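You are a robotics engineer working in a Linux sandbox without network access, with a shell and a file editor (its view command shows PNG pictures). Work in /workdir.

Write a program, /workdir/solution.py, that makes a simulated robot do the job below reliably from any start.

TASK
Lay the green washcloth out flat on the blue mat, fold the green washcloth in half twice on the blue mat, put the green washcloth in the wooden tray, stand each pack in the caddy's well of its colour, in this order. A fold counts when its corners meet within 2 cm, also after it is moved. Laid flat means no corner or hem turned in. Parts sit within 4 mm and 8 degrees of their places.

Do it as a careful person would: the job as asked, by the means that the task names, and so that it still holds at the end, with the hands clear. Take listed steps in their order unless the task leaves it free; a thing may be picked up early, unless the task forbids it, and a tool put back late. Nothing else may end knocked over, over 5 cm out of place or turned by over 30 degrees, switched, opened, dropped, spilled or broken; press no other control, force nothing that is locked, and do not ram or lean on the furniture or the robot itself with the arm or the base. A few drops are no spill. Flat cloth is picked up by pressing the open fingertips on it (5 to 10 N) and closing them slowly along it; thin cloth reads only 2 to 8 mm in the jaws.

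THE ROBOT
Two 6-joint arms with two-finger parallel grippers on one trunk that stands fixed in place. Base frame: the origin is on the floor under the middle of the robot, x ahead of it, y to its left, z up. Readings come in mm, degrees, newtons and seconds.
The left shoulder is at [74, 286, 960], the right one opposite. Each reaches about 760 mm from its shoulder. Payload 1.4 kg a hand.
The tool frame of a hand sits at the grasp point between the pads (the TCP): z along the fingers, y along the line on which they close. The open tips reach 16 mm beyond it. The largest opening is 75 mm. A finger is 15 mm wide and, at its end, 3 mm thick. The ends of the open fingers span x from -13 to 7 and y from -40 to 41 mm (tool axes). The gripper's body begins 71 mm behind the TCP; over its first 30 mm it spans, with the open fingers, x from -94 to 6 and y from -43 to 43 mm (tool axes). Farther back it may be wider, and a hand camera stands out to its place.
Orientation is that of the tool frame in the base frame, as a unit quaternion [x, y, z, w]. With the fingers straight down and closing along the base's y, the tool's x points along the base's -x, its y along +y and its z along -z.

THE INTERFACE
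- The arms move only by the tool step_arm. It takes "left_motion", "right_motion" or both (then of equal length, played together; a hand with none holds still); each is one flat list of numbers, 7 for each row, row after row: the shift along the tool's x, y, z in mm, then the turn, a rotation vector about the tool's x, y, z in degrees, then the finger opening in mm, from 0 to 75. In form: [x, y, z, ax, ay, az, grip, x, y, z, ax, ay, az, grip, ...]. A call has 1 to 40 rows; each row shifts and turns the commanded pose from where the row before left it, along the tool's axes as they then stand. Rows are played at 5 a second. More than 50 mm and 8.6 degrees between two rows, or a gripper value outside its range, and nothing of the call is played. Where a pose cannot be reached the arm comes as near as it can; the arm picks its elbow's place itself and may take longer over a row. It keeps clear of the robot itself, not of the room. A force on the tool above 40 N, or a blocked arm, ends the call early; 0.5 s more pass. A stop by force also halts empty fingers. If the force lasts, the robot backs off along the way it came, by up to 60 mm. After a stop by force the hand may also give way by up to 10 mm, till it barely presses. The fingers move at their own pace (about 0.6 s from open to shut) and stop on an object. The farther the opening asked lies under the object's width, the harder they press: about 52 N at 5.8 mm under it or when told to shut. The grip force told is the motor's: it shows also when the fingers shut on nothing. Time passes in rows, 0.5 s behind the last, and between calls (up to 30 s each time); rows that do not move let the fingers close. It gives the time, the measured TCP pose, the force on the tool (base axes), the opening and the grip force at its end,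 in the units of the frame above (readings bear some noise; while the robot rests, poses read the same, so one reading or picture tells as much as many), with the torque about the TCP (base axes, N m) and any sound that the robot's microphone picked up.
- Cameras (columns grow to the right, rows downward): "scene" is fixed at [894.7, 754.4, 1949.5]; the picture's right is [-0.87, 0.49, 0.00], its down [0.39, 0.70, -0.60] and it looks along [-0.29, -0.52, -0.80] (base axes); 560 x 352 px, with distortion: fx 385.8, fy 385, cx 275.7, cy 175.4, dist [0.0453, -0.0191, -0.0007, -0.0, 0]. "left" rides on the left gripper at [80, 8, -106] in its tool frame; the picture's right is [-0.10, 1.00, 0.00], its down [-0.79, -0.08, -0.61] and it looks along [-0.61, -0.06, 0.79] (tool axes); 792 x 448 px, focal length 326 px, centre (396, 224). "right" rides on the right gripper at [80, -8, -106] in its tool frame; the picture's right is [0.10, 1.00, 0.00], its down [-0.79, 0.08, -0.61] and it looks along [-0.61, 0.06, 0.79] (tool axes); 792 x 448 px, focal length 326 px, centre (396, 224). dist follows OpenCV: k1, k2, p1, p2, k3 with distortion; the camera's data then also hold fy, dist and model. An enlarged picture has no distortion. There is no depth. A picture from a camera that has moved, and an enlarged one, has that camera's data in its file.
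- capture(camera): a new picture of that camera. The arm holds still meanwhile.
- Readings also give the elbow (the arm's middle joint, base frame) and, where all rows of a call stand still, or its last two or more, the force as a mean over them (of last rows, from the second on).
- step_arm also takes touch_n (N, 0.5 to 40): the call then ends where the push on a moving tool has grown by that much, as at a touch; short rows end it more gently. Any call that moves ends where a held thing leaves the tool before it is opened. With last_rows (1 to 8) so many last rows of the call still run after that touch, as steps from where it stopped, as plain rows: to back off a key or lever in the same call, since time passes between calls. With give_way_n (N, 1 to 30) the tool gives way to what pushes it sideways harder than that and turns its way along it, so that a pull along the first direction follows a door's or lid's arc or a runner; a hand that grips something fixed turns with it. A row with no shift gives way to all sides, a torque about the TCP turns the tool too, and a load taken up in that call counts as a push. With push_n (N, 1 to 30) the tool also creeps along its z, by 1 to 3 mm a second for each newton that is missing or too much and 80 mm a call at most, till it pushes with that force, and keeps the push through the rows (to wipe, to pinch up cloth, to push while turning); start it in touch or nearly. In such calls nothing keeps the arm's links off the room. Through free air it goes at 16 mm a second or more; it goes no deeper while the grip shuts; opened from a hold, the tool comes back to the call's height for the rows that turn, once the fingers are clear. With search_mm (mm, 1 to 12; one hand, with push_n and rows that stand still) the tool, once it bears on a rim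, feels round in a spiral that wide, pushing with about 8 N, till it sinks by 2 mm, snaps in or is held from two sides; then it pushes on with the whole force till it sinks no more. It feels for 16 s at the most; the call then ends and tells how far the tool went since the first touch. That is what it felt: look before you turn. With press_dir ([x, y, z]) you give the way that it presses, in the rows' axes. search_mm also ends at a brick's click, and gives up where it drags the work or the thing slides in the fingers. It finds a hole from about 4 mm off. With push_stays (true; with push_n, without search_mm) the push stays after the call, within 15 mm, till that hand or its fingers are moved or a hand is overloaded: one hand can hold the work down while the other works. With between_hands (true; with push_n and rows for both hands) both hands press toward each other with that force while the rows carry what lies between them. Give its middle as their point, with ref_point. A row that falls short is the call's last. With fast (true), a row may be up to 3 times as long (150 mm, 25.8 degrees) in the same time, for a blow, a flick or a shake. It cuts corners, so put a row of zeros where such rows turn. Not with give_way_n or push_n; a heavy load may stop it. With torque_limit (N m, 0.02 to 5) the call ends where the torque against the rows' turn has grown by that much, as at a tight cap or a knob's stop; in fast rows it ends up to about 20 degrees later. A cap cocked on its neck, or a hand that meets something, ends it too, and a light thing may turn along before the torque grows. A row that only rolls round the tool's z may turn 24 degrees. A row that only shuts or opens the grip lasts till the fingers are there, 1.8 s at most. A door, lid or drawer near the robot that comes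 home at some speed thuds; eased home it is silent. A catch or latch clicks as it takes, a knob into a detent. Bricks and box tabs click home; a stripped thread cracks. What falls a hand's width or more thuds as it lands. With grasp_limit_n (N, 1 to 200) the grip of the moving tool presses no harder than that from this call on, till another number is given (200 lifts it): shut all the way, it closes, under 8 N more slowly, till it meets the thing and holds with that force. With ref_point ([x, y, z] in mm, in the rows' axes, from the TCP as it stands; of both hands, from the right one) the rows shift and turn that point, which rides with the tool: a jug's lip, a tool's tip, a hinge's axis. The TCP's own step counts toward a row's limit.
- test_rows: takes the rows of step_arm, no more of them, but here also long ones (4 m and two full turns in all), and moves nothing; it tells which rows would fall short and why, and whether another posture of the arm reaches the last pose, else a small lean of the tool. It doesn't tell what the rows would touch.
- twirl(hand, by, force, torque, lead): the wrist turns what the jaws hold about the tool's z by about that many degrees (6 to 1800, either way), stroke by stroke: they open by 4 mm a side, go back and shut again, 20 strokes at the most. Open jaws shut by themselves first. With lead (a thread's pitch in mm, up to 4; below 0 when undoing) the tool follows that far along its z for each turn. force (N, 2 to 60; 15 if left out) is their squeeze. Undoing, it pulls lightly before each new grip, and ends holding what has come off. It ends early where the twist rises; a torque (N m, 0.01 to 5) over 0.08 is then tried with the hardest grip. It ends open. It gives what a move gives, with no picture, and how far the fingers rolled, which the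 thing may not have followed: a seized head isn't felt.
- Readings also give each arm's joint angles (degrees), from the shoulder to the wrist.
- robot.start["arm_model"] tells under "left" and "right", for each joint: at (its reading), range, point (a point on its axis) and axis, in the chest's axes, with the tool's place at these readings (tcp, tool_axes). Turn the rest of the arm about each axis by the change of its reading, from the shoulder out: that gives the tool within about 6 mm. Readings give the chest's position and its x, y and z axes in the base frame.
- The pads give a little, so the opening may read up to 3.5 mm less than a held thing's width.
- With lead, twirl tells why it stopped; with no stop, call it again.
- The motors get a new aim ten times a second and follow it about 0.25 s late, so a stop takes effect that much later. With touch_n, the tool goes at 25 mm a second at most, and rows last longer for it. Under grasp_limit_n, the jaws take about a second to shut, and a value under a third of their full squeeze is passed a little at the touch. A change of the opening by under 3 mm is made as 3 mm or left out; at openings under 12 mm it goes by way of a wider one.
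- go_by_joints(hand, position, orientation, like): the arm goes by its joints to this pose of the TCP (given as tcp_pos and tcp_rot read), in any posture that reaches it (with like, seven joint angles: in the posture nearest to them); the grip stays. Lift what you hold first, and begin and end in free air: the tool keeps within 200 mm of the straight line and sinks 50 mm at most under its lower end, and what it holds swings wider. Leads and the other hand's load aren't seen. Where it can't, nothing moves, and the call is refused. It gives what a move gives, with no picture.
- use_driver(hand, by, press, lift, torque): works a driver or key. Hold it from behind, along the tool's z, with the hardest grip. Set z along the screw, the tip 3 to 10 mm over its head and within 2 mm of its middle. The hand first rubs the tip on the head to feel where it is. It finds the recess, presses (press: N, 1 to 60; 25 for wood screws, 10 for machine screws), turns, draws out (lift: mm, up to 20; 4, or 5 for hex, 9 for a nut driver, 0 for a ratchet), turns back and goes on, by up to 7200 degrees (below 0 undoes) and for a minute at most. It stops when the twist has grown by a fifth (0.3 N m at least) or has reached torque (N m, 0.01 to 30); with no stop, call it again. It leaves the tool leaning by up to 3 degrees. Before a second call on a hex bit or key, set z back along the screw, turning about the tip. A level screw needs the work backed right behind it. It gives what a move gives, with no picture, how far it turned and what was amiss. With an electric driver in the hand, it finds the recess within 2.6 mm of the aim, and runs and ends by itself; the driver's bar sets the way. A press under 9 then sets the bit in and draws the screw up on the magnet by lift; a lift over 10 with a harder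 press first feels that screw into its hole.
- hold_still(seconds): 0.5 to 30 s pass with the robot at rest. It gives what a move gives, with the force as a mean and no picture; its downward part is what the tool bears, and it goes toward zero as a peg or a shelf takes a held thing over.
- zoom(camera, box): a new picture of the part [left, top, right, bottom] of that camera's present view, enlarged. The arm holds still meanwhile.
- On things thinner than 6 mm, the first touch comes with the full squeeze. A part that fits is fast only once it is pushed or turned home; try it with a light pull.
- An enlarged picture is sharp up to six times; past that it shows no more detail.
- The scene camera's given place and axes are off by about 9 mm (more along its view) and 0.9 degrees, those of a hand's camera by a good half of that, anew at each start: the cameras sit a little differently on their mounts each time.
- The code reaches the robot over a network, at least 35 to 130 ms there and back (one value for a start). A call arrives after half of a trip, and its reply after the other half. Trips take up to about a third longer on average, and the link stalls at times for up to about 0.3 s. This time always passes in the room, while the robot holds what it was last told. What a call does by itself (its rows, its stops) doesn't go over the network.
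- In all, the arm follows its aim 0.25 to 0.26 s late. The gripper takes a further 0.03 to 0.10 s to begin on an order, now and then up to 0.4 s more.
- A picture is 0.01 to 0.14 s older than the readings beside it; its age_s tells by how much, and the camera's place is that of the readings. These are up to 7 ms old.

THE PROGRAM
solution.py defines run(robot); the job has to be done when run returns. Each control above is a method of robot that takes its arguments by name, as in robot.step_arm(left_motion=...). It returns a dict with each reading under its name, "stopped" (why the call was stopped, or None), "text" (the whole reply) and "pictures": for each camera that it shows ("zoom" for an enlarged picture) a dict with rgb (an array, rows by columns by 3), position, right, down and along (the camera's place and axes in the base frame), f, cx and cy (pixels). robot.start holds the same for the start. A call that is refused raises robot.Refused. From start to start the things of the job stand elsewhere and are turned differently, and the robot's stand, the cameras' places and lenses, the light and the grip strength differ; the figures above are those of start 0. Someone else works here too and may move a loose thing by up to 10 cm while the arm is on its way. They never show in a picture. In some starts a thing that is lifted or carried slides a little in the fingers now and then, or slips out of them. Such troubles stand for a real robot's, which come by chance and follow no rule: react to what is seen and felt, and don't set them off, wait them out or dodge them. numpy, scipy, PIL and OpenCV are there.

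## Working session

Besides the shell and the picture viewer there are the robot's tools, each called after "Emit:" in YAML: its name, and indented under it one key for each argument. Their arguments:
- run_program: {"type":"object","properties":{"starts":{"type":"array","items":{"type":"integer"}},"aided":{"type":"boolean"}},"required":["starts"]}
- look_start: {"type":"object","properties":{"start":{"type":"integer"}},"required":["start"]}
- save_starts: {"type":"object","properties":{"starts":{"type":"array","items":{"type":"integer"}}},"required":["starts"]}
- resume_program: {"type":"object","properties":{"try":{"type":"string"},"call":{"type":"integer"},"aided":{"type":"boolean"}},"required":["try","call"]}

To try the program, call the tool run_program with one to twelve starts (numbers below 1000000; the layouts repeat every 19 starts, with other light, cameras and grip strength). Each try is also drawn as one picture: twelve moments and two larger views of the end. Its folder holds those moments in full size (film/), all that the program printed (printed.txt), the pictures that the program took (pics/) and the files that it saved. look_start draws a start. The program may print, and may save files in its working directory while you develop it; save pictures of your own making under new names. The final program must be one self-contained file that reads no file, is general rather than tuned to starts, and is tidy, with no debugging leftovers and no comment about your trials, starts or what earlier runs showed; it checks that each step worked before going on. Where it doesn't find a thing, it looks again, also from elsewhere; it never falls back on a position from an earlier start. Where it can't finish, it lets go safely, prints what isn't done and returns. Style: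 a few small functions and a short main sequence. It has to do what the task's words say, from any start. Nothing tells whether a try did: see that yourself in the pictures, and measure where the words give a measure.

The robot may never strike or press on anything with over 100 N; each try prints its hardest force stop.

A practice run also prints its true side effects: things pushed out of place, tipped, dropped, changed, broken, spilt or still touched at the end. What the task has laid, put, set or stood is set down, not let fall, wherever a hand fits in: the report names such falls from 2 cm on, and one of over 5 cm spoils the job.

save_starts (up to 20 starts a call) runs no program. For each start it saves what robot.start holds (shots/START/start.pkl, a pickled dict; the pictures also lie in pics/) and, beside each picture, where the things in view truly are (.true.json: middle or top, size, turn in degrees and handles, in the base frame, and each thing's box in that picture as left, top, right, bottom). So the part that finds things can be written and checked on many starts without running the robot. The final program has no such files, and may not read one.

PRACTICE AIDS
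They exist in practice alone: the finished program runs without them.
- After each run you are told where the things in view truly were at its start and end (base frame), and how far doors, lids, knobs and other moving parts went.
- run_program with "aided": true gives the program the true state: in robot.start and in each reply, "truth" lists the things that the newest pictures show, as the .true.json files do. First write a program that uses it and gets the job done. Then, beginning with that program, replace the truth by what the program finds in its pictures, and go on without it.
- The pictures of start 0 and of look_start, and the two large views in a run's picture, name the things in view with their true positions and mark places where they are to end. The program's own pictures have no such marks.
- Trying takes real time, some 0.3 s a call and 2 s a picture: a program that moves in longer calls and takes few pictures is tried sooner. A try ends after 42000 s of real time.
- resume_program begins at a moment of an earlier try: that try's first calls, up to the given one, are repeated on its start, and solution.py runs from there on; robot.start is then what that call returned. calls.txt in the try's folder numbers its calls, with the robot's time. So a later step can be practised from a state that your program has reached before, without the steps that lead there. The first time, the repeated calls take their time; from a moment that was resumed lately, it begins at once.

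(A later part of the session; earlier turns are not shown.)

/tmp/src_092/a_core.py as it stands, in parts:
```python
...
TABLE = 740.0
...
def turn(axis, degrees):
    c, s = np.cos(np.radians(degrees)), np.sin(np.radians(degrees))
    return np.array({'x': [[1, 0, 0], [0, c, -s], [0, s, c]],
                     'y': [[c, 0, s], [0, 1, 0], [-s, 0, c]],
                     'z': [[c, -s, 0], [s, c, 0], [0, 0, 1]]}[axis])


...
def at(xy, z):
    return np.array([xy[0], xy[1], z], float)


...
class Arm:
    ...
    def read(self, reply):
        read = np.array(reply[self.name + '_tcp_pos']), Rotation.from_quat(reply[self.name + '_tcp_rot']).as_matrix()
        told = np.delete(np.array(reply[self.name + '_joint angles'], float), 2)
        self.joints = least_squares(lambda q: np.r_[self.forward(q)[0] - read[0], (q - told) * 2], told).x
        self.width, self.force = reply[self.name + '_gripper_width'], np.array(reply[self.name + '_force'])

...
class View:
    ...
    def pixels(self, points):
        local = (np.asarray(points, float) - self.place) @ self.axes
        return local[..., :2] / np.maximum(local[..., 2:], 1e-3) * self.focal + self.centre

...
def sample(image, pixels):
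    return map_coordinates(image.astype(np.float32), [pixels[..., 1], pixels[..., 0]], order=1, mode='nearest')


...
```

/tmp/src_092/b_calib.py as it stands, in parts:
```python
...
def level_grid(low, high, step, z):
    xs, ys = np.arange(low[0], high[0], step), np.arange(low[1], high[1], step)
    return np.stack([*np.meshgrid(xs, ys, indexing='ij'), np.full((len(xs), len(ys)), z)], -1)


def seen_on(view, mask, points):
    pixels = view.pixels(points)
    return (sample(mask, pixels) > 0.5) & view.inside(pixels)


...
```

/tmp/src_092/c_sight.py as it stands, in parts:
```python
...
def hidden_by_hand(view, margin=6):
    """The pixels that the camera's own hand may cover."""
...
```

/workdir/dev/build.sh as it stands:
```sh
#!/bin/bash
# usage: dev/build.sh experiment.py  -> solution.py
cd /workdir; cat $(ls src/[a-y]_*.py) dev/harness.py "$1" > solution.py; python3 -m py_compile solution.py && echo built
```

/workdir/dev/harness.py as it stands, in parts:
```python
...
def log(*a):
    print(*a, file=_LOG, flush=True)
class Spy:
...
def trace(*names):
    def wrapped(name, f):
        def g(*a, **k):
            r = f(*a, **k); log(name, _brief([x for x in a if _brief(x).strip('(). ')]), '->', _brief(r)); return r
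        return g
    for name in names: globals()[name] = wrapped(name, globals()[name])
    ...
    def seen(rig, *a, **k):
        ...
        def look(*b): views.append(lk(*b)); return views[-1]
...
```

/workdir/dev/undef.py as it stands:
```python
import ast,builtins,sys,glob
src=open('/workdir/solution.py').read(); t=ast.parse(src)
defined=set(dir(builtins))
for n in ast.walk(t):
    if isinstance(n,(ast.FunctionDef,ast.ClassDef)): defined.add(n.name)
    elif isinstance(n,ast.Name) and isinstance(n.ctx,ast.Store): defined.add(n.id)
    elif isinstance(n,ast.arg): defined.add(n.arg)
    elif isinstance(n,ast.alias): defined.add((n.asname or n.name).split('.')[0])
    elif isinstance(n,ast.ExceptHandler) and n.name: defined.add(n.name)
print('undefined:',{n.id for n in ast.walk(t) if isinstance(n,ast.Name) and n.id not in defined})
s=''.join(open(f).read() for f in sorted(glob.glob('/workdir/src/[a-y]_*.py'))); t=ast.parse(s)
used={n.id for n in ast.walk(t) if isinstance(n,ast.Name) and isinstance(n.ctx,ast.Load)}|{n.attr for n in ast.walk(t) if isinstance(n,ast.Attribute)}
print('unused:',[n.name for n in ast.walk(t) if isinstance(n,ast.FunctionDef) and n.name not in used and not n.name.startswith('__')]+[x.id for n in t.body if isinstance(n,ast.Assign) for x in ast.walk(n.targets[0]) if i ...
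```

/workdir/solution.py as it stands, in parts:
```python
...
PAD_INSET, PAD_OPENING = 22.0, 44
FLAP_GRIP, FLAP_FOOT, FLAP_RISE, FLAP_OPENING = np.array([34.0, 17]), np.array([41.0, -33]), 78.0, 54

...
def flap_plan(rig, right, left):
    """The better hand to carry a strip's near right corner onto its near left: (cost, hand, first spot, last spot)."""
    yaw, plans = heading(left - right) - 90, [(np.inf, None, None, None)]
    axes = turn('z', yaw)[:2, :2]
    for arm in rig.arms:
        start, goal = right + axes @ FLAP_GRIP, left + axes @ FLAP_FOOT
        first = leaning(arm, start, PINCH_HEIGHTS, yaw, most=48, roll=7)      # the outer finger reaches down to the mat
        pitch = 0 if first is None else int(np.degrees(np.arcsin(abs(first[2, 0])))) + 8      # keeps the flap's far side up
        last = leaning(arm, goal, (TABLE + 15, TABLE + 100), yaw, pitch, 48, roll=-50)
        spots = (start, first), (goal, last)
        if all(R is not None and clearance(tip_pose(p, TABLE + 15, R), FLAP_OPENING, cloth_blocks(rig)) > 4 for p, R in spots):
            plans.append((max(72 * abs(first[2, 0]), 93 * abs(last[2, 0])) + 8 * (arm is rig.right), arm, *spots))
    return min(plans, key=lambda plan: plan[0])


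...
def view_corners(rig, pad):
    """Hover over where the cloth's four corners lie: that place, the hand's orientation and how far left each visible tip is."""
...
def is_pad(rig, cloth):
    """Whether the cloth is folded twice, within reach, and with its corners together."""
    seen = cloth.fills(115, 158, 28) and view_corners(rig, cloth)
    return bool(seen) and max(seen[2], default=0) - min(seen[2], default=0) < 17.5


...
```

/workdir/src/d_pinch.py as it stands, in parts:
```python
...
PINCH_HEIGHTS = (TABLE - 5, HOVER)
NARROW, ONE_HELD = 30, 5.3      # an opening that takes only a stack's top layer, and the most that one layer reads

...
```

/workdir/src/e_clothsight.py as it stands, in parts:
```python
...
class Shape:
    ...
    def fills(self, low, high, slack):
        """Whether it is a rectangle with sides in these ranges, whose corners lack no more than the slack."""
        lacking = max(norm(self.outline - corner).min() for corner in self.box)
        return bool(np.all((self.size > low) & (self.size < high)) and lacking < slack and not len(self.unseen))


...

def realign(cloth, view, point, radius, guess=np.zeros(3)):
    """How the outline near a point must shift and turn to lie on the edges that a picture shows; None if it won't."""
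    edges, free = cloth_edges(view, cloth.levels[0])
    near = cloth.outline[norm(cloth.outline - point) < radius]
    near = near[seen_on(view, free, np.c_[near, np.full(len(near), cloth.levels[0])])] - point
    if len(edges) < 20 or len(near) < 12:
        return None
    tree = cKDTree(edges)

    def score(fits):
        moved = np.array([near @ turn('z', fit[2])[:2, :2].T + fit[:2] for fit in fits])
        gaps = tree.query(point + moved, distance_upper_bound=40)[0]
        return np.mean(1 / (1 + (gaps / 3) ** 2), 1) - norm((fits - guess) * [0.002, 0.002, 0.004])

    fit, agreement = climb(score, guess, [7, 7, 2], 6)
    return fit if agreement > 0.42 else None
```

```bash
cd /workdir && cat src/i_main.py src/c_sight.py src/c_room.py; cat dev/o_crease.py
```

```text
# ---------------------------------------------------------------- the job

def stand_down(rig):
    """Set down on the mat whatever a hand still holds, and take both hands out of the way."""
    for arm in rig.arms:
        if holds(arm) and rig.mat is not None:
            above = at(on_mat(rig, np.array([400, 100 * arm.side]), 100), PACKS_TOP + 90), arm.aim[1]
            rig.move({arm: [lifted(arm, arm.aim, above[0][2])]}, 18)
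            rig.swing({arm: above}, 25)
            rig.move({arm: [(at(above[0], TABLE + 25), above[1])]}, 10, touch_n=8)
            let_go(rig, [arm], min(75.0, arm.width + 25))
        rig.move({arm: [lifted(arm, arm.aim, PACKS_TOP + 50)]}, 18)
        rig.swing({arm: parked(arm)})


def run(robot):
    rig = Rig(robot)
    undone = ['fold the washcloth and put it in the tray', 'stand the packs in their wells']
    try:
        views = calibrate(rig)
        find_wall(rig, views)
        see_tray(rig, views)
        put_cloth_away(rig)
        undone.pop(0)
        stand_packs(rig)
        print('All done.')
    except (GiveUp, robot.Refused) as trouble:
        print(f'Not done: {"; ".join(undone)} ({trouble}).')
    stand_down(rig)
# ---------------------------------------------------------------- looking at the table

def covered_by(view, parts, margin):
    """The pixels within the hulls of sets of points."""
    mask = np.zeros(view.rgb.shape[:2], np.uint8)
    for part in parts:
        cv2.fillConvexPoly(mask, cv2.convexHull(np.clip(view.pixels(part), -9000, 9000).astype(np.int32)), 1)
    return morph(mask, cv2.MORPH_DILATE, 2 * margin + 1)


def hidden_by_hand(view, margin=6):
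    """The pixels that the camera's own hand may cover."""
    if not hasattr(view, 'arm'):
        return np.zeros(view.rgb.shape[:2], bool)
    place, axes = view.arm.camera_mount(view.arm.errors)
    fingers, body = hand_shape(view.width)
    parts = (*np.split(fingers, 2), body[body[:, 2] > -95])
    return covered_by(view, [view.place + (part - place) @ axes @ view.axes.T for part in parts], margin)


def find_wall(rig, views):
    """The pale blue wall on the robot's right stands where the table's warm colour ends."""
    grid = level_grid(rig.mat[:2] + [-120, -800], rig.mat[:2] + [300, -200], 4.0, TABLE)
    warmth = []
    for view in views:
        red, blue = (sample(view.rgb[..., k], view.pixels(grid)) + 1 for k in (0, 2))
        warmth.append(np.ma.array(np.log(red / blue), mask=~seen_on(view, ~hidden_by_hand(view), grid)))
    profile = np.ma.median(np.ma.concatenate(warmth), 0)
    cool, warm = np.percentile(profile.compressed(), [15, 85])
    gain = np.cumsum((profile - 0.65 * cool - 0.35 * warm).filled(0))
    rig.wall = Block([0, grid[0, gain.argmin(), 1] - 1000], 3000, (4000, 2000))


def viewpoint(rig, arm, point, yaw, distance):
    """A steep view of a point from a heading, with the point clear of the fingers; None if out of reach."""
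    for tilt, nearer in itertools.product((0, 5, -5, 10, -10, 15, -15, 20, -20, 25, 30, 35), (1, 0.88)):
        R = facing(yaw, tilt)
        pose = point - facing(yaw, tilt + 22)[:, 2] * distance * nearer - R @ arm.mount[0], R
        if (arm.reaches(pose, 5) and pose[0][0] > 190 and pose[0][2] > 900 and arm.side * pose[0][1] > -60
                and clearance(pose, 0, []) > 40 and rig.wall_room(arm, pose, 0) > 40):
            return pose
    return None


def viewpoints(rig, arm, point, count, distance):
    """Views of a point from headings that lie far apart, the nearest to the hand first."""
    found = [viewpoint(rig, arm, point, arm.bearing(point) + off, distance) for off in range(-75, 76, 15)]
    found = [pose for pose in found if pose]
    found = [pose for pose in found if tilt_of(pose[1]) < min(tilt_of(R) for _, R in found) + 16]
    picks = np.linspace(0, len(found) - 1, count) if count > 1 else [(len(found) - 1) / 2]
    found = [found[k] for k in np.unique(np.round(picks).astype(int))] if found else []
    turns = [norm(arm.readings_for(pose) - arm.joints) for pose in found]
    return found[::-1] if turns and turns[-1] < turns[0] else found


def survey(rig, arm, point, count=2, distance=470.0):
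    views, arm.grip = [], 0.0
    for pose in viewpoints(rig, arm, point, count, distance):
        rig.swing({arm: pose})
        views.append(rig.look(arm))
    return views


def blank_view(arm, pose, width=0.0):
    view = View({'rgb': np.zeros((*PICTURE[::-1], 3), np.uint8), **arm.lens}, arm.camera_pose(pose))
    view.arm, view.width = arm, width
    return view


def shows(arm, pose, point):
    view = blank_view(arm, pose)
    return view.inside(view.pixels(point), 40)


def close_look(rig, arm, points):
    """An enlarged picture that holds the points, or the plain one where they fill it."""
    pixels = blank_view(arm, arm.pose).pixels(points)
    low, high = pixels.min(0), pixels.max(0)
    size = PICTURE * np.clip(((high - low) / PICTURE).max(), 1 / 6, 1)
    corner = np.clip((low + high - size) / 2, 0, PICTURE - size)
    return rig.look(arm, None if size[0] > 0.7 * PICTURE[0] else [*corner, *(corner + size)])


def climb(score, start, steps, rounds=4):
    """The parameters near the start that score best, by ever finer grids; score takes rows of parameters."""
    pattern = np.array(list(itertools.product((0, -1, 1, -2, 2)[:5 if len(start) < 4 else 3], repeat=len(start))))
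    best, steps = np.array(start, float), np.array(steps, float)
    for _ in range(rounds):
        scores = score(best + pattern * steps)
        best, steps = best + pattern[scores.argmax()] * steps, steps * (0.5 if len(start) < 4 else 0.7)
    return best, scores.max()


# ---------------------------------------------------------------- keeping clear

class Block:
    """An upright box with rounded edges that stands on the table; a cylinder has no size, only a radius."""

    def __init__(self, centre, top, size=(0, 0), yaw=0.0, radius=0.0):
        self.centre, self.top, self.radius = np.array(centre[:2], float), top, radius
        self.size, self.yaw = np.array(size, float), yaw

    def distance(self, points):
        out = np.abs((points[..., :2] - self.centre) @ turn('z', self.yaw)[:2, :2]) - self.size / 2
        side = norm(np.maximum(out, 0)) + np.minimum(out.max(-1), 0) - self.radius
        above = points[..., 2] - self.top
        return np.where((side > 0) & (above > 0), np.hypot(side, above), np.maximum(side, above))


TRUNK = [Block((-338, 0), 855, (1000, 850)), Block((60, 300), 1026, radius=64), Block((60, -300), 1026, radius=64)]


def box_points(xs, ys, zs, step=14):
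    axes = [np.linspace(a, b, int(np.ceil(abs(b - a) / step)) + 1) for a, b in (xs, ys, zs)]
    return np.array(list(itertools.product(*axes)))


def hand_shape(width, shapes={}):
    """Points of the fingers and of the rest of the hand, in the tool frame."""
    half = int(np.ceil(width / 2))
    if half not in shapes:
        finger = np.concatenate([box_points((back, 7), (half, half + thick), (z, z), 9) for z, back, thick in
                                 ((16, -7, 3), (5, -12, 4), (-8, -17, 7), (-22, -23, 11), (-36, -32, 15), (-50, -42, 19))])
        wide = max(45, half + 24)
        body = np.concatenate([box_points((-94, 7), (-wide, wide), (-62, -62)), box_points((-94, 7), (-wide, wide), (-90, -90), 25),
                               box_points((-78, -10), (-34, 34), (-200, -115), 34), box_points((-10, 76), (0, 0), (-122, -122)),
                               box_points((72, 102), (-22, 22), (-130, -98), 16)])
        shapes[half] = np.concatenate([finger, finger * [1, -1, 1]]), body
    return shapes[half]


def hand_points(pose, width):
    return [pose[0] + part @ pose[1].T for part in hand_shape(width)]


def clearance(pose, width, blocks):
    """The least distance from a hand to the blocks, and from all but its fingers to the table; none near the trunk."""
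    fingers, body = hand_points(pose, width)
    points = np.concatenate([fingers, body])
    needed = np.where((points - pose[0]) @ pose[1][:, 0] > 10, 6, 23)      # the camera may come closer
    if any((block.distance(points) < needed).any() for block in TRUNK):
        return -100.0
    return min([body[:, 2].min() - TABLE] + [block.distance(points).min() for block in blocks])


def tip_pose(point, z, R):
    """The pose that has the fingertips over a point, their lowest corner at the height z."""
    return at(point, z + 6.5 * abs(R[2, 0])) - R @ TIP, R


def leaning(arm, point, heights, yaw, least=0, most=80, roll=0):
    """The most upright hand of this heading and roll that reaches the point at all the heights; None if none does."""
    away = 1 if abs(wrap(yaw - arm.bearing(point))) <= 90 else -1
    for tilt in range(least, most + 1, 3):
        R = turn('z', yaw) @ turn('x', roll) @ facing(0, away * tilt)
        if all(arm.reaches(tip_pose(point, z, R)) for z in heights):
            return R
    return None


def tilt_of(R):
    return np.degrees(np.arccos(np.clip(-R[2, 2], -1, 1)))


def yaw_of(R):
    return heading(R[:, 1]) - 90


def hand_poses(arm, point, heights, yaw, blocks, width, slack=60, period=360):
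    """Hand orientations that work at a point, as (cost, R): the nearer the heading and the more upright, the cheaper."""
    found = []
    for flip, off in itertools.product(range(0, 360, period), range(-slack, slack + 1, 15)):
        R = leaning(arm, point, heights, yaw + flip + off)
        if R is not None and all(clearance(tip_pose(point, z, R), width, blocks) > 9 for z in heights):
            roll = abs(wrap(yaw_of(R) - arm.bearing(point)))
            found.append((abs(off) + 0.6 * tilt_of(R) + 0.3 * max(0, roll - 60), R))
    return sorted(found, key=lambda item: item[0])


exec(open('/workdir/dev/lib.py').read())
import re
def samples(*pats):
    d,v=pickle.load(open(glob.glob('runs/108*/hover.pkl')[0],'rb')); s=Shape.__new__(Shape); s.__dict__.update(d); yield '108 dog',31,s,undump(v)
    for run in sorted(r for p in pats for r in glob.glob('runs/'+p)):
        L=open(run+'/log.txt').read().split('\n'); P=pic_of(run); rig=rig_of(run)
        for j,l in enumerate(L):
            if l.startswith('CHECKPOINT into_tray'):
                i=next((i for i in range(j,len(L)) if L[i].startswith('realign')),None)
                if i is None: continue
                see=[x for x in L[:j] if x.startswith('SEE')][-1].split()
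                yield run[5:],int(see[-1]),shape_of(run,int(see[1]))[0],run_view(P[int(re.search(r'#(\d+)',L[i-1])[1])],rig.left,75)
def face(view,pad,inset=24):
    axes=turn('z',pad.yaw); half=pad.size/2-inset
    grid=level_grid(-half,half,1.0,0)@axes.T+at(pad.centre,TABLE+25)
    px=view.pixels(grid); g=np.log(view.rgb[...,1]+8.0)
    im=sample(cv2.GaussianBlur(g,(0,0),1.2),px); ok=seen_on(view,~hidden_by_hand(view,8),grid)
    edge=np.hypot(*np.gradient(im))*ok
    return im,edge,ok
if __name__=='__main__':
  ims=[]
  for name,sp,pad,v in samples(*sys.argv[1:]):
    im,e,ok=face(v,pad); top=np.sort(e.ravel())[::-1]
    print(name.ljust(12),sp,'seen %.2f'%ok.mean(),*['%.3f'%top[k] for k in (0,20,60,150)],'med %.3f'%np.median(e[ok]))
    im,e,ok=face(v,pad,-5); a=cv2.resize(np.clip((im-np.median(im))*250+150,0,255).astype(np.uint8),(190,190))[::-1,::-1].copy(); cv2.rectangle(a,(38,38),(152,152),255,1); cv2.putText(a,'%s %d'%(name.replace('_start',' '),sp),(2,12),0,.45,255,1); ims.append(a)
  ims+=[ims[0]*0]*(-len(ims)%7); cv2.imwrite('/tmp/m.png',np.vstack([np.hstack(ims[i:i+7]) for i in range(0,len(ims),7)]))
```

```bash
cd /workdir && python3 - <<'EOF'
import re
p='src/f_cloth.py'; s=open(p).read()
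s=s.replace("np.array([34.0, 17]), np.array([41.0, -33]), 78.0, 54","np.array([38.0, 19]), np.array([47.0, -35]), 78.0, 58")
s=s.replace("""        pitch = 0 if first is None else int(np.degrees(np.arcsin(abs(first[2, 0])))) + 8      # keeps the flap's far side up
""","""        pitch = 0 if first is None else max(0, int(np.degrees(np.arcsin(abs(first[2, 0])))) - 4)      # pitching drags the lower half
""")
s=s.replace("""    seen = cloth.fills(115, 158, 28) and view_corners(rig, cloth)
    return bool(seen) and max(seen[2], default=0) - min(seen[2], default=0) < 17.5
""","""    seen = cloth.fills(115, 158, 28) and view_corners(rig, cloth)
    return bool(seen) and max(seen[2], default=0) - min(seen[2], default=0) < 17.5 and is_smooth(rig.look(rig.left), cloth)
""")
open(p,'w').write(s)
p='src/d_pinch.py'; s=open(p).read()
s=s.replace("NARROW, ONE_HELD = 30, 5.3 ","NARROW, ONE_HELD = 30, 4.8 ")
open(p,'w').write(s)
p='src/e_clothsight.py'; s=open(p).read()
s=s.replace('''def realign(cloth''','''def is_smooth(view, pad):
    """Whether a picture shows no hem turned back across the pad's top."""
    grid = level_grid(24 - pad.size / 2, pad.size / 2 - 24, 1.0, 0) @ turn('z', pad.yaw).T + at(pad.centre, TABLE + 25)
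    shade = sample(cv2.GaussianBlur(np.log(view.rgb[..., 1] + 8.0), (0, 0), 1.2), view.pixels(grid))
    return np.sum((np.hypot(*np.gradient(shade)) > 0.09) & seen_on(view, ~hidden_by_hand(view, 8), grid)) < 150


def realign(cloth''')
open(p,'w').write(s)
EOF
cat dev/e48.py; cat dev/e51.py; cat dev/e46.py; cat dev/harness.py | head -150
```

```text
# full job, aided, with story logging
exec(open('/workdir/dev/e27.py').read()); trace('pinch_top','spread_out','take_pad','take_flap','stretch','push_clear','view_corners')
_pinch=pinch
def pinch(rig,spots,*a,**k):
    w={arm:arm.grip for arm in spots}; r=_pinch(rig,spots,*a,**k); log('PINCH',[(arm.name[0],w[arm],arm.width) for arm in spots]); return r
# cloth only, aided, story logging, corners in the hand during the tray step
exec(open('/workdir/dev/e48.py').read()); _run=run
exec(open('/workdir/dev/e49.py').read().split('def run(robot)')[0])
_tp=take_pad
def take_pad(rig,*a):
    r=_tp(rig,*a); inhand(rig,'taken'); inner=rig.play; n=[0]
    def play(rows,**k):
        x=inner(rows,**k); n[0]+=1
        if n[0]<4: inhand(rig,'t%.0f'%tilt_of(rig.left.aim[1]))
        else: rig.play=inner
        return x
    rig.play=play; return r
stand_packs=lambda rig:None
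run=_run
# cycles: lay flat, then make a mess of a JOB-given kind
exec(open('/workdir/dev/e45.py').read()); trace('stretch','hang_up')
def scramble(rig,cloth,rng):
    for _ in range(20):
        arm=rig.arms[rng.integers(2)]; p=cloth.centre+rng.uniform(-105,105,2); R=hand_poses(arm,p,PINCH_HEIGHTS,arm.bearing(p),cloth_blocks(rig),56,45,180)
        if R: break
    R=R[0][1]; hover(rig,{arm:(p,R)},56); pinch(rig,{arm:(p,R)}); q=flat_place(rig)+rng.uniform(-40,40,2)
    rig.move({arm:[tip_pose(q,TABLE+260,R),tip_pose(q+rng.uniform(-60,60,2),TABLE+35,R)]}); let_go(rig,[arm])
def run(robot):
    rig=start(robot); J.update(job()); limit(rig,J['limit']+300); t0=time.time(); rng=np.random.default_rng(J.get('seed',0))
    try:
        views=calibrate(rig); find_wall(rig,views); T=rig.robot.truth
        rig.off=rig.mat[:2]-np.array(T['blue mat']['top'][:2]); see_tray(rig,views); log('MAT',rig.mat,'TRAY',_brief(rig.tray))
        cloth=lay_flat(rig)
        for kind in J['kinds']:
            if time.time()-t0>J['limit']: break
            log('CYCLE',kind)
            if kind=='heap': scramble(rig,cloth,rng)
            elif fold_once(rig,cloth) and kind=='pad':
                for _ in range(3):
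                    if fold_again(rig,see_cloth(rig,TWO_LAYERS)): break
            cloth=lay_flat(rig)
        stand_down(rig); print('done')
    except Exception as e:
        log(traceback.format_exc()); print('EXC',e)
# ---------------------------------------------------------------- dev harness
import pickle, time, traceback
np.set_printoptions(suppress=True, linewidth=220, precision=1)
_LOG = open('log.txt', 'w')
def log(*a):
    print(*a, file=_LOG, flush=True)
class Spy:
    def __init__(s, robot, n=0):
        s.r, s.n, s.start, s.Refused, s.truth, s.t0, s.clock, s.pics = robot, n, robot.start, robot.Refused, {}, time.time(), 0, []
        s.note(robot.start)
    def note(s, rep):
        for t in rep.get('truth') or []: s.truth[t['name']] = t
        s.clock = rep.get('clock', s.clock)
    def __getattr__(s, name):
        f = getattr(s.r, name)
        def g(**k):
            s.n += 1; t = time.time(); rep = f(**k); s.note(rep)
            o = {a: b for a, b in k.items() if 'motion' not in a}
            hs = [a[:-7] for a in k if 'motion' in a]
            extra = [l for l in rep['text'].split('\n') if not l.startswith(('left_', 'right_', 'chest', 'clock', 'left joints allow', 'right joints allow', 'taken')) and 'times; it has' not in l]
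            log(f'  #{s.n} t={s.clock} rt={time.time()-t:.1f} {name}', len(k[hs[0]+'_motion'])//7 if hs else '', o or '',
                *([f"{h[0]}:{rep[h+'_tcp_pos']} F{rep[h+'_force']} w{rep[h+'_gripper_width']}" for h in hs] if name == 'step_arm' else []), *extra)
            return rep
        return g
def _plain(o):
    return {k: v.__dict__ if isinstance(v, (Block, Shape)) else v for k, v in o.__dict__.items() if k not in ('robot', 'left', 'right', 'arms', 'reply', 'play', 'look')}
def save(rig, tag, **more):
    pickle.dump(dict(rig=_plain(rig), arms=[a.__dict__ for a in rig.arms], n=rig.robot.n, truth=rig.robot.truth, more=more), open(f'ck_{tag}.pkl', 'wb'))
    log('CHECKPOINT', tag, rig.robot.n)
def load(robot, path, fresh=None):
    d = pickle.load(open(path, 'rb')); rig = Rig.__new__(Rig); rig.__dict__.update(d['rig'])
    rig.robot = Spy(robot, d['n']); rig.robot.truth = d['truth']
    rig.left, rig.right = rig.arms = Arm('left'), Arm('right')
    for a, s in zip(rig.arms, d['arms']): a.__dict__.update(s); a.errors = np.r_[a.errors, 0, 0][:17]; a.lag, a.droop = JOINT_LAG, np.zeros(6); a.lens = getattr(a, 'lens', None) or dict(f=326, cx=396, cy=224)
    if getattr(rig, 'wall', None) is None: rig.wall = Block([0, rig.mat[1] - 1540], 3000, (4000, 2000))
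    elif isinstance(rig.wall, dict): w = rig.wall; rig.wall = Block([0, 0], 0); rig.wall.__dict__.update(w)
    if isinstance(getattr(rig, 'tray', None), dict): w = rig.tray; rig.tray = Shape.__new__(Shape); rig.tray.__dict__.update(w)
    if fresh:
        rig.robot.n = fresh
        for a in rig.arms: a.read(robot.start); a.forget_command(); a.stopped = True; a.grip = 0.0 if a.width < 15 else min(75.0, a.width)
    return rig, d['more']
def dump_view(v):
    return dict(rgb=v.rgb, focal=v.focal, centre=v.centre, place=v.place, axes=v.axes, arm=getattr(getattr(v, 'arm', None), 'name', None),
                joints=getattr(v, 'joints', None), way=getattr(v, 'way', None), width=getattr(v, 'width', None))
def scene_zoom(rig, point, radius, name=None):
    s = pickle.load(open(rig.start_file, 'rb'))['pictures']['scene'] if hasattr(rig, 'start_file') else rig.scene
    v = View(s); c = v.pixels(np.array(point, float)); r = radius * s['f'] / norm(np.array(point) - v.place)
    box = [int(max(0, c[0]-1.6*r)), int(max(0, c[1]-r)), int(min(560, c[0]+1.6*r)), int(min(352, c[1]+r))]
    p = rig.robot.zoom(camera='scene', box=box)['pictures']['zoom']
    if name: cv2.imwrite(f'z_{name}.png', p['rgb'][..., ::-1])
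    return p
def start(robot):
    rig = Rig(Spy(robot)); rig.scene = robot.start['pictures']['scene']
    return rig
def tilt_for(a, p, zs, yaw, least=0):
    for t in range(least, 90, 2):
        if all(a.reaches(tip_pose(p, z, facing(yaw, t))) for z in zs): return facing(yaw, t)
def cloth_truth(rig, tag=''):
    rig.robot.capture(camera='scene'); t = rig.robot.truth['green washcloth']
    log('CLOTH', tag, t['own_corners'], t['lies_open'], t['top_z']); return np.array(t['own_corners'])
def _brief(x):
    if isinstance(x, (Arm, Pack)): return x.name
    if isinstance(x, Shape): return 'S(%s %s yaw %.1f a %.2f u %d)' % (_brief(x.centre), _brief(x.size), x.yaw, x.area / CLOTH ** 2, len(x.unseen))
    if isinstance(x, np.ndarray): return str(x.round(2 if x.size and np.abs(x).max() <= 1.5 else 1).tolist()) if x.size <= 8 else ('R(%.0f,%.0f)' % (yaw_of(x), tilt_of(x)) if x.shape == (3, 3) else f'<{x.shape}>')
    if isinstance(x, (tuple, list)): return '(' + ' '.join(map(_brief, x[:8])) + ')'
    if isinstance(x, dict): return '{' + ' '.join(_brief(k) + ':' + _brief(v) for k, v in x.items()) + '}'
    if isinstance(x, (float, np.floating)): return '%.2f' % x
    return str(x) if isinstance(x, (int, str, bool, np.bool_, np.integer, type(None))) else '.'
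def trace(*names):
    def wrapped(name, f):
        def g(*a, **k):
            r = f(*a, **k); log(name, _brief([x for x in a if _brief(x).strip('(). ')]), '->', _brief(r)); return r
        return g
    for name in names: globals()[name] = wrapped(name, globals()[name])
def top_view(view, shape, centre=None, half=200, marks=(), scale=1.0, z=744):
    c = shape.centre if centre is None else centre
    g = level_grid(c - half, c + half, 1 / scale, z)[::-1, ::-1]; px = view.pixels(g).astype(np.float32)
    im = cv2.remap(view.rgb[..., ::-1].copy(), px[..., 0], px[..., 1], cv2.INTER_LINEAR)
    P = lambda p: tuple(int(round(v)) for v in ((c + half - p[:2]) * scale)[::-1])
    if shape is not None:
        for p in shape.outline[::2]: cv2.circle(im, P(p), 0, (0, 0, 255), -1)
        for k, inw, b in shape.corners():
            p = shape.outline[k]; cv2.line(im, P(p), P(p + 22 * inw), (255, 255, 255), 1); cv2.putText(im, '%d' % b, P(p - 12 * inw), 0, .45, (0, 255, 255), 1)
    for m in marks: cv2.circle(im, P(np.array(m)), 3, (255, 0, 255), 1)
    return im

def gaps(rig, tag):
    """true corners, near to far"""
    if not rig.robot.truth: return
    rig.robot.capture(camera='scene'); t = rig.robot.truth['green washcloth']; C = np.array(t['own_corners'], float); C[:, :2] += rig.off
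    log('TRUE', tag, C.round().astype(int).tolist(), 'mid', np.round(np.array(t['centre']) + at(rig.off, 0)), 'open', t['lies_open'], 'top', t['top_z'], 'spread %.0f' % max(norm(a[:2] - b[:2]) for a in C for b in C)); return C
def watch_cloth():
    """draw each outline that see_cloth gives"""
    global see_cloth
    inner, count = see_cloth, [0]
    def seen(rig, *a, **k):
        views, lk = [], rig.look
        def look(*b): views.append(lk(*b)); return views[-1]
        rig.look = look
        try: sh = inner(rig, *a, **k)
        finally: del rig.look
        t = rig.robot.truth.get('green washcloth'); C = np.array(t['own_corners'])[:, :2] + rig.off if t else ()
        pickle.dump((sh.__dict__, C), open('sh_%02d.pkl' % (count[0] + 1), 'wb'))
        count[0] += 1; cv2.imwrite('t_%02d.png' % count[0], top_view(views[0], sh, marks=C, z=sh.levels[-1], half=190 if sh.size.max() > 170 else 95, scale=1 if sh.size.max() > 170 else 2))
        log('SEE', count[0], _brief(sh), 'views', len(views), 'lack %.1f fill %.3f' % (max(norm(sh.outline - c).min() for c in sh.box), sh.area / sh.size.prod()), *([np.round(C).astype(int).tolist(), [c[2] for c in t['own_corners']], t['lies_open'], 'spread %.0f' % max(norm(a - b) for a in C for b in C)] if t else []))
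        return sh
    see_cloth = seen
def layers(rig, tag, yaw=None):
    """true corners from the bottom up, about their middle, in the axes of yaw"""
    C = gaps(rig, tag)
    if C is None: return
    P = (C[:, :2] - C[:, :2].mean(0)) @ turn('z', yaw or 0)[:2, :2]
    log('   ', tag, ' '.join('%s(%.0f,%.0f|%d)' % (n, *p, z) for n, p, z in zip('DCBA', P, C[:, 2]))); return C
def job():
    import json, fcntl
    with open('/workdir/dev/queue.json', 'r+') as f:
        fcntl.flock(f, fcntl.LOCK_EX); q = json.load(f); f.seek(0); f.truncate(); json.dump(q[1:], f)
    log('JOB', q[0]); return q[0]
def limit(rig, seconds):
    inner, t0 = rig.play, time.time()
    def play(*a, **k):
        if time.time() - t0 > seconds: raise RuntimeError('time limit')
        return inner(*a, **k)
    rig.play = play
def resume(robot, *paths):
    """the checkpoint whose joints match the start"""
    import glob, re
    def miss(path):
        d = pickle.load(open(path, 'rb'))
        return sum(norm(a['joints'] - np.delete(np.array(robot.start[a['name'] + '_joint angles'], float), 2)) for a in d['arms'])
    path = min((f for p in paths for f in glob.glob('/workdir/runs/' + p)), key=miss); log('RESUME', path, miss(path))
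    rig, more = load(robot, path)
    rig.scene = robot.capture(camera='scene')['pictures']['scene']
    return rig, more
```

```bash
cd /workdir && cat dev/story.py dev/endstat.py dev/flapstat.py; grep -h "^pinch" runs/09*/log.txt runs/08*/log.txt | head -5; grep -n "ONE_HELD" src/*.py
```

```text
# one line per see: outcome and the action after it
import sys,glob,re
for run in sorted(r for p in sys.argv[1:] for r in glob.glob('runs/'+p)):
    out=[]
    for l in open(run+'/log.txt'):
        w=l.split()
        if l.startswith('SEE'): out.append('%s:%s'%(w[1],re.search(r' a (\S+)',l)[1].lstrip('0'))+(' sp%s'%w[-1] if w[-2]=='spread' and int(w[-1])<70 else ''))
        elif l.startswith('CYCLE'): out.append("\n  "+l.strip())
        elif l.startswith('PINCH'): out.append('('+' '.join('%s%.0f>%.1f'%p for p in eval(l[6:].replace('np.float64','')))+')')
        elif l.startswith('free_hem'): out.append('h-' if 'None' in l.split('->')[1] else 'h+')
        elif re.match(r'(drag|slide|stretch|spread_out|fold_once|fold_again|into_tray) ',l): out.append(w[0].upper()+('' if 'True' in w[-1] else '!'))
        elif l.startswith('move_pack'): out.append('P+' if 'True' in w[-1] else 'P-')
        elif l.startswith('push_clear'): out.append('PUSH')
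        elif l.startswith('VERDICT'): out.append(l.strip())
        elif re.match(r'[<\w>.]*(Error|GiveUp)',l): out.append(l.strip()[:60])
        elif 'stopped in' in l and 'held thing' not in l or 'short' in l: out.append('[STOP %s]'%w[0])
    print(run[5:],' '.join(out))
# pad and tray corner offsets in the pad's own axes (x away from the open edge, y toward the ends), layers L1..L4
exec(open('/workdir/dev/lib.py').read())
import re
T=lambda l:np.array(eval(re.search(r'\[\[.*?\]\]',l)[0]),float); mid=lambda l:np.array(re.search(r'mid \[(.*?)\]',l)[1].split(),float)
sp=lambda P:max(norm(x-y) for x in P for y in P); f=lambda v:'(%3.0f,%3.0f)'%tuple(v); rows=[]; quiet='-q' in sys.argv
def own(C,m): return (C[:,:2]-C[:,:2].mean(0))@turn('z',heading(m[:2]-C[:,:2].mean(0))+45)[:2,:2]
def three(P): return np.r_[P[1]-P[0],P[2]-P[3],(P[2]+P[3]-P[0]-P[1])/2]
for run in sorted(r for p in sys.argv[1:] for r in glob.glob('runs/'+p)):
  L=open(run+'/log.txt').read().split('\n')
  for k in [i for i,l in enumerate(L) if l.startswith('into_tray') and 'True' in l]:
    j=max(i for i in range(k) if L[i].startswith('CHECKPOINT into_tray'))
    lb=[l for l in L[:j] if l.startswith('TRUE')][-1]; le=[l for l in L[k:] if l.startswith('TRUE')][0]; B,E=T(lb),T(le); o=np.argsort(B[:,2]); b,e=own(B[o],mid(lb)),own(E[o],mid(le))
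    rows.append((b,e))
    if not quiet: print(run[5:].ljust(11),'pad 2-1,3-4,flap',*map(f,three(b).reshape(3,2)),'sp %2.0f'%sp(b),'| tray',*map(f,three(e).reshape(3,2)),'sp %2.0f'%sp(e))
B,E=(np.array([three(r[i]) for r in rows]) for i in (0,1))
for n,X in (('pad',B),('tray',E),('change',E-B)): print(n.ljust(6),'mean',X.mean(0).round(1),'sd',X.std(0).round(1))
print('slope',np.round([np.polyfit(B[:,i],E[:,i],1)[0] for i in range(6)],2),'r',np.round([np.corrcoef(B[:,i],E[:,i])[0,1] for i in range(6)],2))
P=np.array([r[1] for r in rows]); s=np.array([sp(p) for p in P]); print('tray spreads',np.sort(s).round().astype(int),'ok %.2f'%np.mean(s<=20))
Q=P.copy(); Q[:,2:]-=E.mean(0)[4:]; print('flap nulled ',np.sort([sp(p) for p in Q]).round().astype(int))
print('all nulled  ',np.sort([sp(p) for p in P-P.mean(0)]).round().astype(int))
import sys,glob,re
for run in sorted(r for p in sys.argv[1:] for r in glob.glob('runs/'+p)):
    L=open(run+'/log.txt').read().split('\n'); last=None; fits=[]; hand=''; w=''
    for i,l in enumerate(L):
        if re.match(r'    (fold_once|fold_again) ',l):
            if l.split()[0]=='fold_again' and fits and re.match(r'fold_again .*True',[x for x in L[:i] if x.startswith('fold_again')][-1]):
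                sp=[x for x in L[:i] if x.startswith('TRUE')][-1].split()[-1]
                print(run[5:],hand,w,'sp',sp,'\n    strip',last,'\n    pad  ',l.split(None,1)[1],'\n    fits',*fits)
            last=l.split(None,1)[1]; fits=[]
        elif l.startswith('realign') and l.count('[')>=5: fits.append(l.split('-> ')[1].replace(' ',''))
        elif l.startswith('take_flap'): hand=l.split()[1]+' '+re.search(r'S\((\[.*?\])',l)[1]+' '+re.search(r'R\(.*?\)',l)[0]
        elif l.startswith('PINCH'): w=l.split()[-1]
pinch ({right:([351.7, 240.7] R(76,33))}) -> True
pinch ({left:([485.8, 225.4] R(-44,0)) right:([352.5, 32.6] R(-24,0))} [407.1, 136.3]) -> True
pinch ({left:([349.2, 123.4] R(-9,0)) right:([348.1, -102.0] R(11,0))} [332.5, 10.7]) -> True
pinch ({left:([398.4, -96.9] R(0,22))} [431.3, 14.2]) -> True
pinch ({left:([398.5, -98.7] R(1,22))} [430.1, 6.6]) -> True
src/d_pinch.py:5:NARROW, ONE_HELD = 30, 4.8      # an opening that takes only a stack's top layer, and the most that one layer reads
src/d_pinch.py:84:        spots = {arm: spot for arm, spot in spots.items() if not holds(arm) or arm.width > ONE_HELD}
src/f_cloth.py:300:    held = fit is not None and pinch(rig, {arm: (spot[0] + fit[:2], spot[1])}, strip.centre) and arm.width > ONE_HELD
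```

```bash
cd /workdir && grep -h "^PINCH" runs/08[1-9]*/log.txt runs/09*/log.txt runs/10*/log.txt | python3 -c "
import sys,collections
d=collections.defaultdict(list)
for l in sys.stdin:
    try:
        for a,w,x in eval(l[6:].replace('np.float64','')): d[round(w)].append(x)
    except Exception as e: pass
for k in sorted(d): print(k,len(d[k]),sorted(d[k]) if len(d[k])<90 else sorted(d[k])[::len(d[k])//40])
"; cat dev/e27.py dev/e45.py; cat dev/e25.py | head -40
```

```text
23 1 [7.8]
25 7 [0.0, 0.0, 2.7, 3.9, 3.9, 4.8, 5.3]
26 1 [7.1]
28 1 [2.6]
29 2 [5.0, 7.4]
30 57 [0.0, 0.0, 0.0, 0.0, 0.0, 0.0, 0.0, 0.0, 0.0, 2.0, 2.1, 2.2, 2.7, 2.7, 3.0, 3.1, 3.1, 3.1, 3.4, 3.5, 3.5, 3.5, 3.5, 3.5, 3.5, 3.6, 3.6, 3.6, 3.7, 3.7, 3.7, 3.7, 3.7, 3.7, 3.7, 3.7, 3.7, 3.9, 3.9, 3.9, 3.9, 4.0, 4.1, 4.1, 4.3, 4.3, 4.3, 4.7, 4.9, 5.0, 5.4, 5.5, 5.8, 6.2, 7.1, 7.1, 7.8]
31 2 [3.7, 7.0]
35 9 [0.0, 0.0, 0.0, 0.7, 3.2, 3.6, 4.0, 7.6, 7.7]
39 4 [0.0, 0.0, 2.3, 3.5]
40 4 [3.8, 5.3, 8.6, 11.5]
42 2 [2.0, 3.6]
48 166 [2.6, 2.8, 3.1, 3.2, 3.3, 3.5, 3.5, 3.6, 3.6, 3.7, 3.7, 3.7, 3.8, 3.8, 3.8, 3.8, 3.8, 3.8, 3.9, 3.9, 3.9, 3.9, 4.0, 4.0, 4.1, 4.1, 4.2, 4.2, 4.3, 4.4, 4.4, 4.5, 4.6, 4.6, 4.8, 5.0, 5.2, 5.9, 6.2, 6.4, 7.0, 7.4]
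50 55 [0.7, 2.8, 3.0, 3.0, 3.5, 3.5, 3.5, 3.5, 3.5, 3.5, 3.7, 3.7, 3.7, 3.8, 3.8, 3.8, 3.8, 3.8, 3.8, 3.8, 3.9, 3.9, 4.0, 4.0, 4.1, 4.2, 4.2, 4.2, 4.2, 4.2, 4.3, 4.3, 4.4, 4.5, 4.5, 4.5, 4.8, 4.9, 5.0, 5.1, 5.2, 5.8, 6.1, 6.7, 6.7, 6.8, 7.0, 7.4, 7.4, 8.0, 8.0, 8.2, 8.6, 8.6, 10.2]
54 24 [4.2, 5.1, 5.7, 5.9, 6.0, 6.3, 6.4, 6.4, 6.5, 6.6, 6.6, 6.6, 6.6, 6.7, 6.7, 6.8, 7.0, 7.0, 7.2, 7.5, 7.6, 7.7, 7.7, 7.9]
56 2 [3.9, 4.1]
75 18 [7.0, 7.2, 7.4, 7.4, 7.4, 7.6, 7.7, 7.9, 8.0, 8.2, 8.2, 8.4, 8.4, 8.6, 9.0, 9.5, 9.8, 11.1]
watch_cloth(); trace('take_hem','free_corner','drag','slide','pinch','realign','free_hem','fold_once','fold_again','into_tray','set_down','watch_well')
exec(open('/workdir/dev/e15.py').read().split('def run(robot)')[0].replace("trace('grasp_pack','into_well','next_move')","trace('move_pack')").replace("; pickle.dump(DUMP,open('held.pkl','wb'))","; DUMP.clear()").replace('stocks>8','stocks>14'))
def staged(name):
    f=globals()[name]; n=[0]
    def g(rig,*a,**k):
        n[0]+=1; save(rig,'%s%d'%(name,n[0]),args=[x.__dict__ for x in a]); r=f(rig,*a,**k); layers(rig,name,getattr(a[0],'yaw',0) if a else 0); return r
    globals()[name]=g
for n in ('lay_flat','fold_once','fold_again','into_tray'): staged(n)
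def verdict(rig):
    T=rig.robot.truth; c=T['white hair wash caddy']; C=np.array(T['green washcloth']['own_corners'])[:,:2]
    offs=[(n[0],int(norm(np.array(T[m]['centre'][:2])-c['centre'][:2]-turn('z',c['yaw']+90)[:2,:2]@WELLS[n])),T[m].get('tilt')) for n,m in NAMES.items() if m in T]
    log('VERDICT spread %.0f'%max(norm(a-b) for a in C for b in C),*['%s%d/%s'%o for o in offs])
def run(robot):
    rig=start(robot); limit(rig,2400)
    try:
        views=calibrate(rig); find_wall(rig,views); T=rig.robot.truth
        rig.off=rig.mat[:2]-np.array(T['blue mat']['top'][:2]); see_tray(rig,views); log('MAT',rig.mat,'TRAY',_brief(rig.tray),T['wooden tray']['centre'][:2]+rig.off,T['wooden tray']['yaw'])
        put_cloth_away(rig); save(rig,'packs'); stand_packs(rig); stand_down(rig); verdict(rig); print('done')
    except Exception as e:
        log(traceback.format_exc()); print('EXC',e)
# cycles with recovery and the corner data set
exec(open('/workdir/dev/e40.py').read()); trace('pinch_top','spread_out','take_pad','take_flap')
_pinch=pinch
def pinch(rig,spots,*a,**k):
    w={arm:arm.grip for arm in spots}; r=_pinch(rig,spots,*a,**k); log('PINCH',[(arm.name[0],w[arm],arm.width) for arm in spots]); return r
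watch_cloth(); trace('take_hem','free_corner','drag','slide','pinch','realign','free_hem','fold_once','fold_again','into_tray','set_down')
def staged(name):
    f=globals()[name]; n=[0]
    def g(rig,*a,**k):
        n[0]+=1; save(rig,'%s%d'%(name,n[0]),args=[x.__dict__ for x in a]); r=f(rig,*a,**k); layers(rig,name,getattr(a[0],'yaw',0) if a else 0); return r
    globals()[name]=g
for n in ('lay_flat','fold_once','fold_again','into_tray'): staged(n)
def run(robot):
    rig=start(robot); limit(rig,1200)
    try:
        views=calibrate(rig); find_wall(rig,views); T=rig.robot.truth
        rig.off=rig.mat[:2]-np.array(T['blue mat']['top'][:2]); see_tray(rig,views); log('MAT',rig.mat,'TRAY',_brief(rig.tray),T['wooden tray']['centre'][:2]+rig.off,T['wooden tray']['yaw'])
        put_cloth_away(rig); stand_down(rig); print('done')
    except Exception as e:
        log(traceback.format_exc()); print('EXC',e)
```

```bash
cd /workdir && grep -n "FLAP_GRIP,\|is_smooth\|pitching drags\|ONE_HELD =" src/*.py && cat > dev/e55.py <<'EOF'
# full job, aided, story logging, pad verdicts
exec(open('/workdir/dev/e48.py').read()); trace('is_pad','is_smooth','is_in_tray')
EOF
dev/build.sh dev/e55.py && python3 dev/undef.py; ls runs | tail -2
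```

```text
src/d_pinch.py:5:NARROW, ONE_HELD = 30, 4.8      # an opening that takes only a stack's top layer, and the most that one layer reads
src/e_clothsight.py:202:def is_smooth(view, pad):
src/f_cloth.py:229:FLAP_GRIP, FLAP_FOOT, FLAP_RISE, FLAP_OPENING = np.array([38.0, 19]), np.array([47.0, -35]), 78.0, 58
src/f_cloth.py:277:        start, goal = right + axes @ FLAP_GRIP, left + axes @ FLAP_FOOT
src/f_cloth.py:279:        pitch = 0 if first is None else max(0, int(np.degrees(np.arcsin(abs(first[2, 0])))) - 4)      # pitching drags the lower half
src/f_cloth.py:425:    return bool(seen) and max(seen[2], default=0) - min(seen[2], default=0) < 17.5 and is_smooth(rig.look(rig.left), cloth)
built
undefined: set()
unused: []
107_start39
108_start27
```

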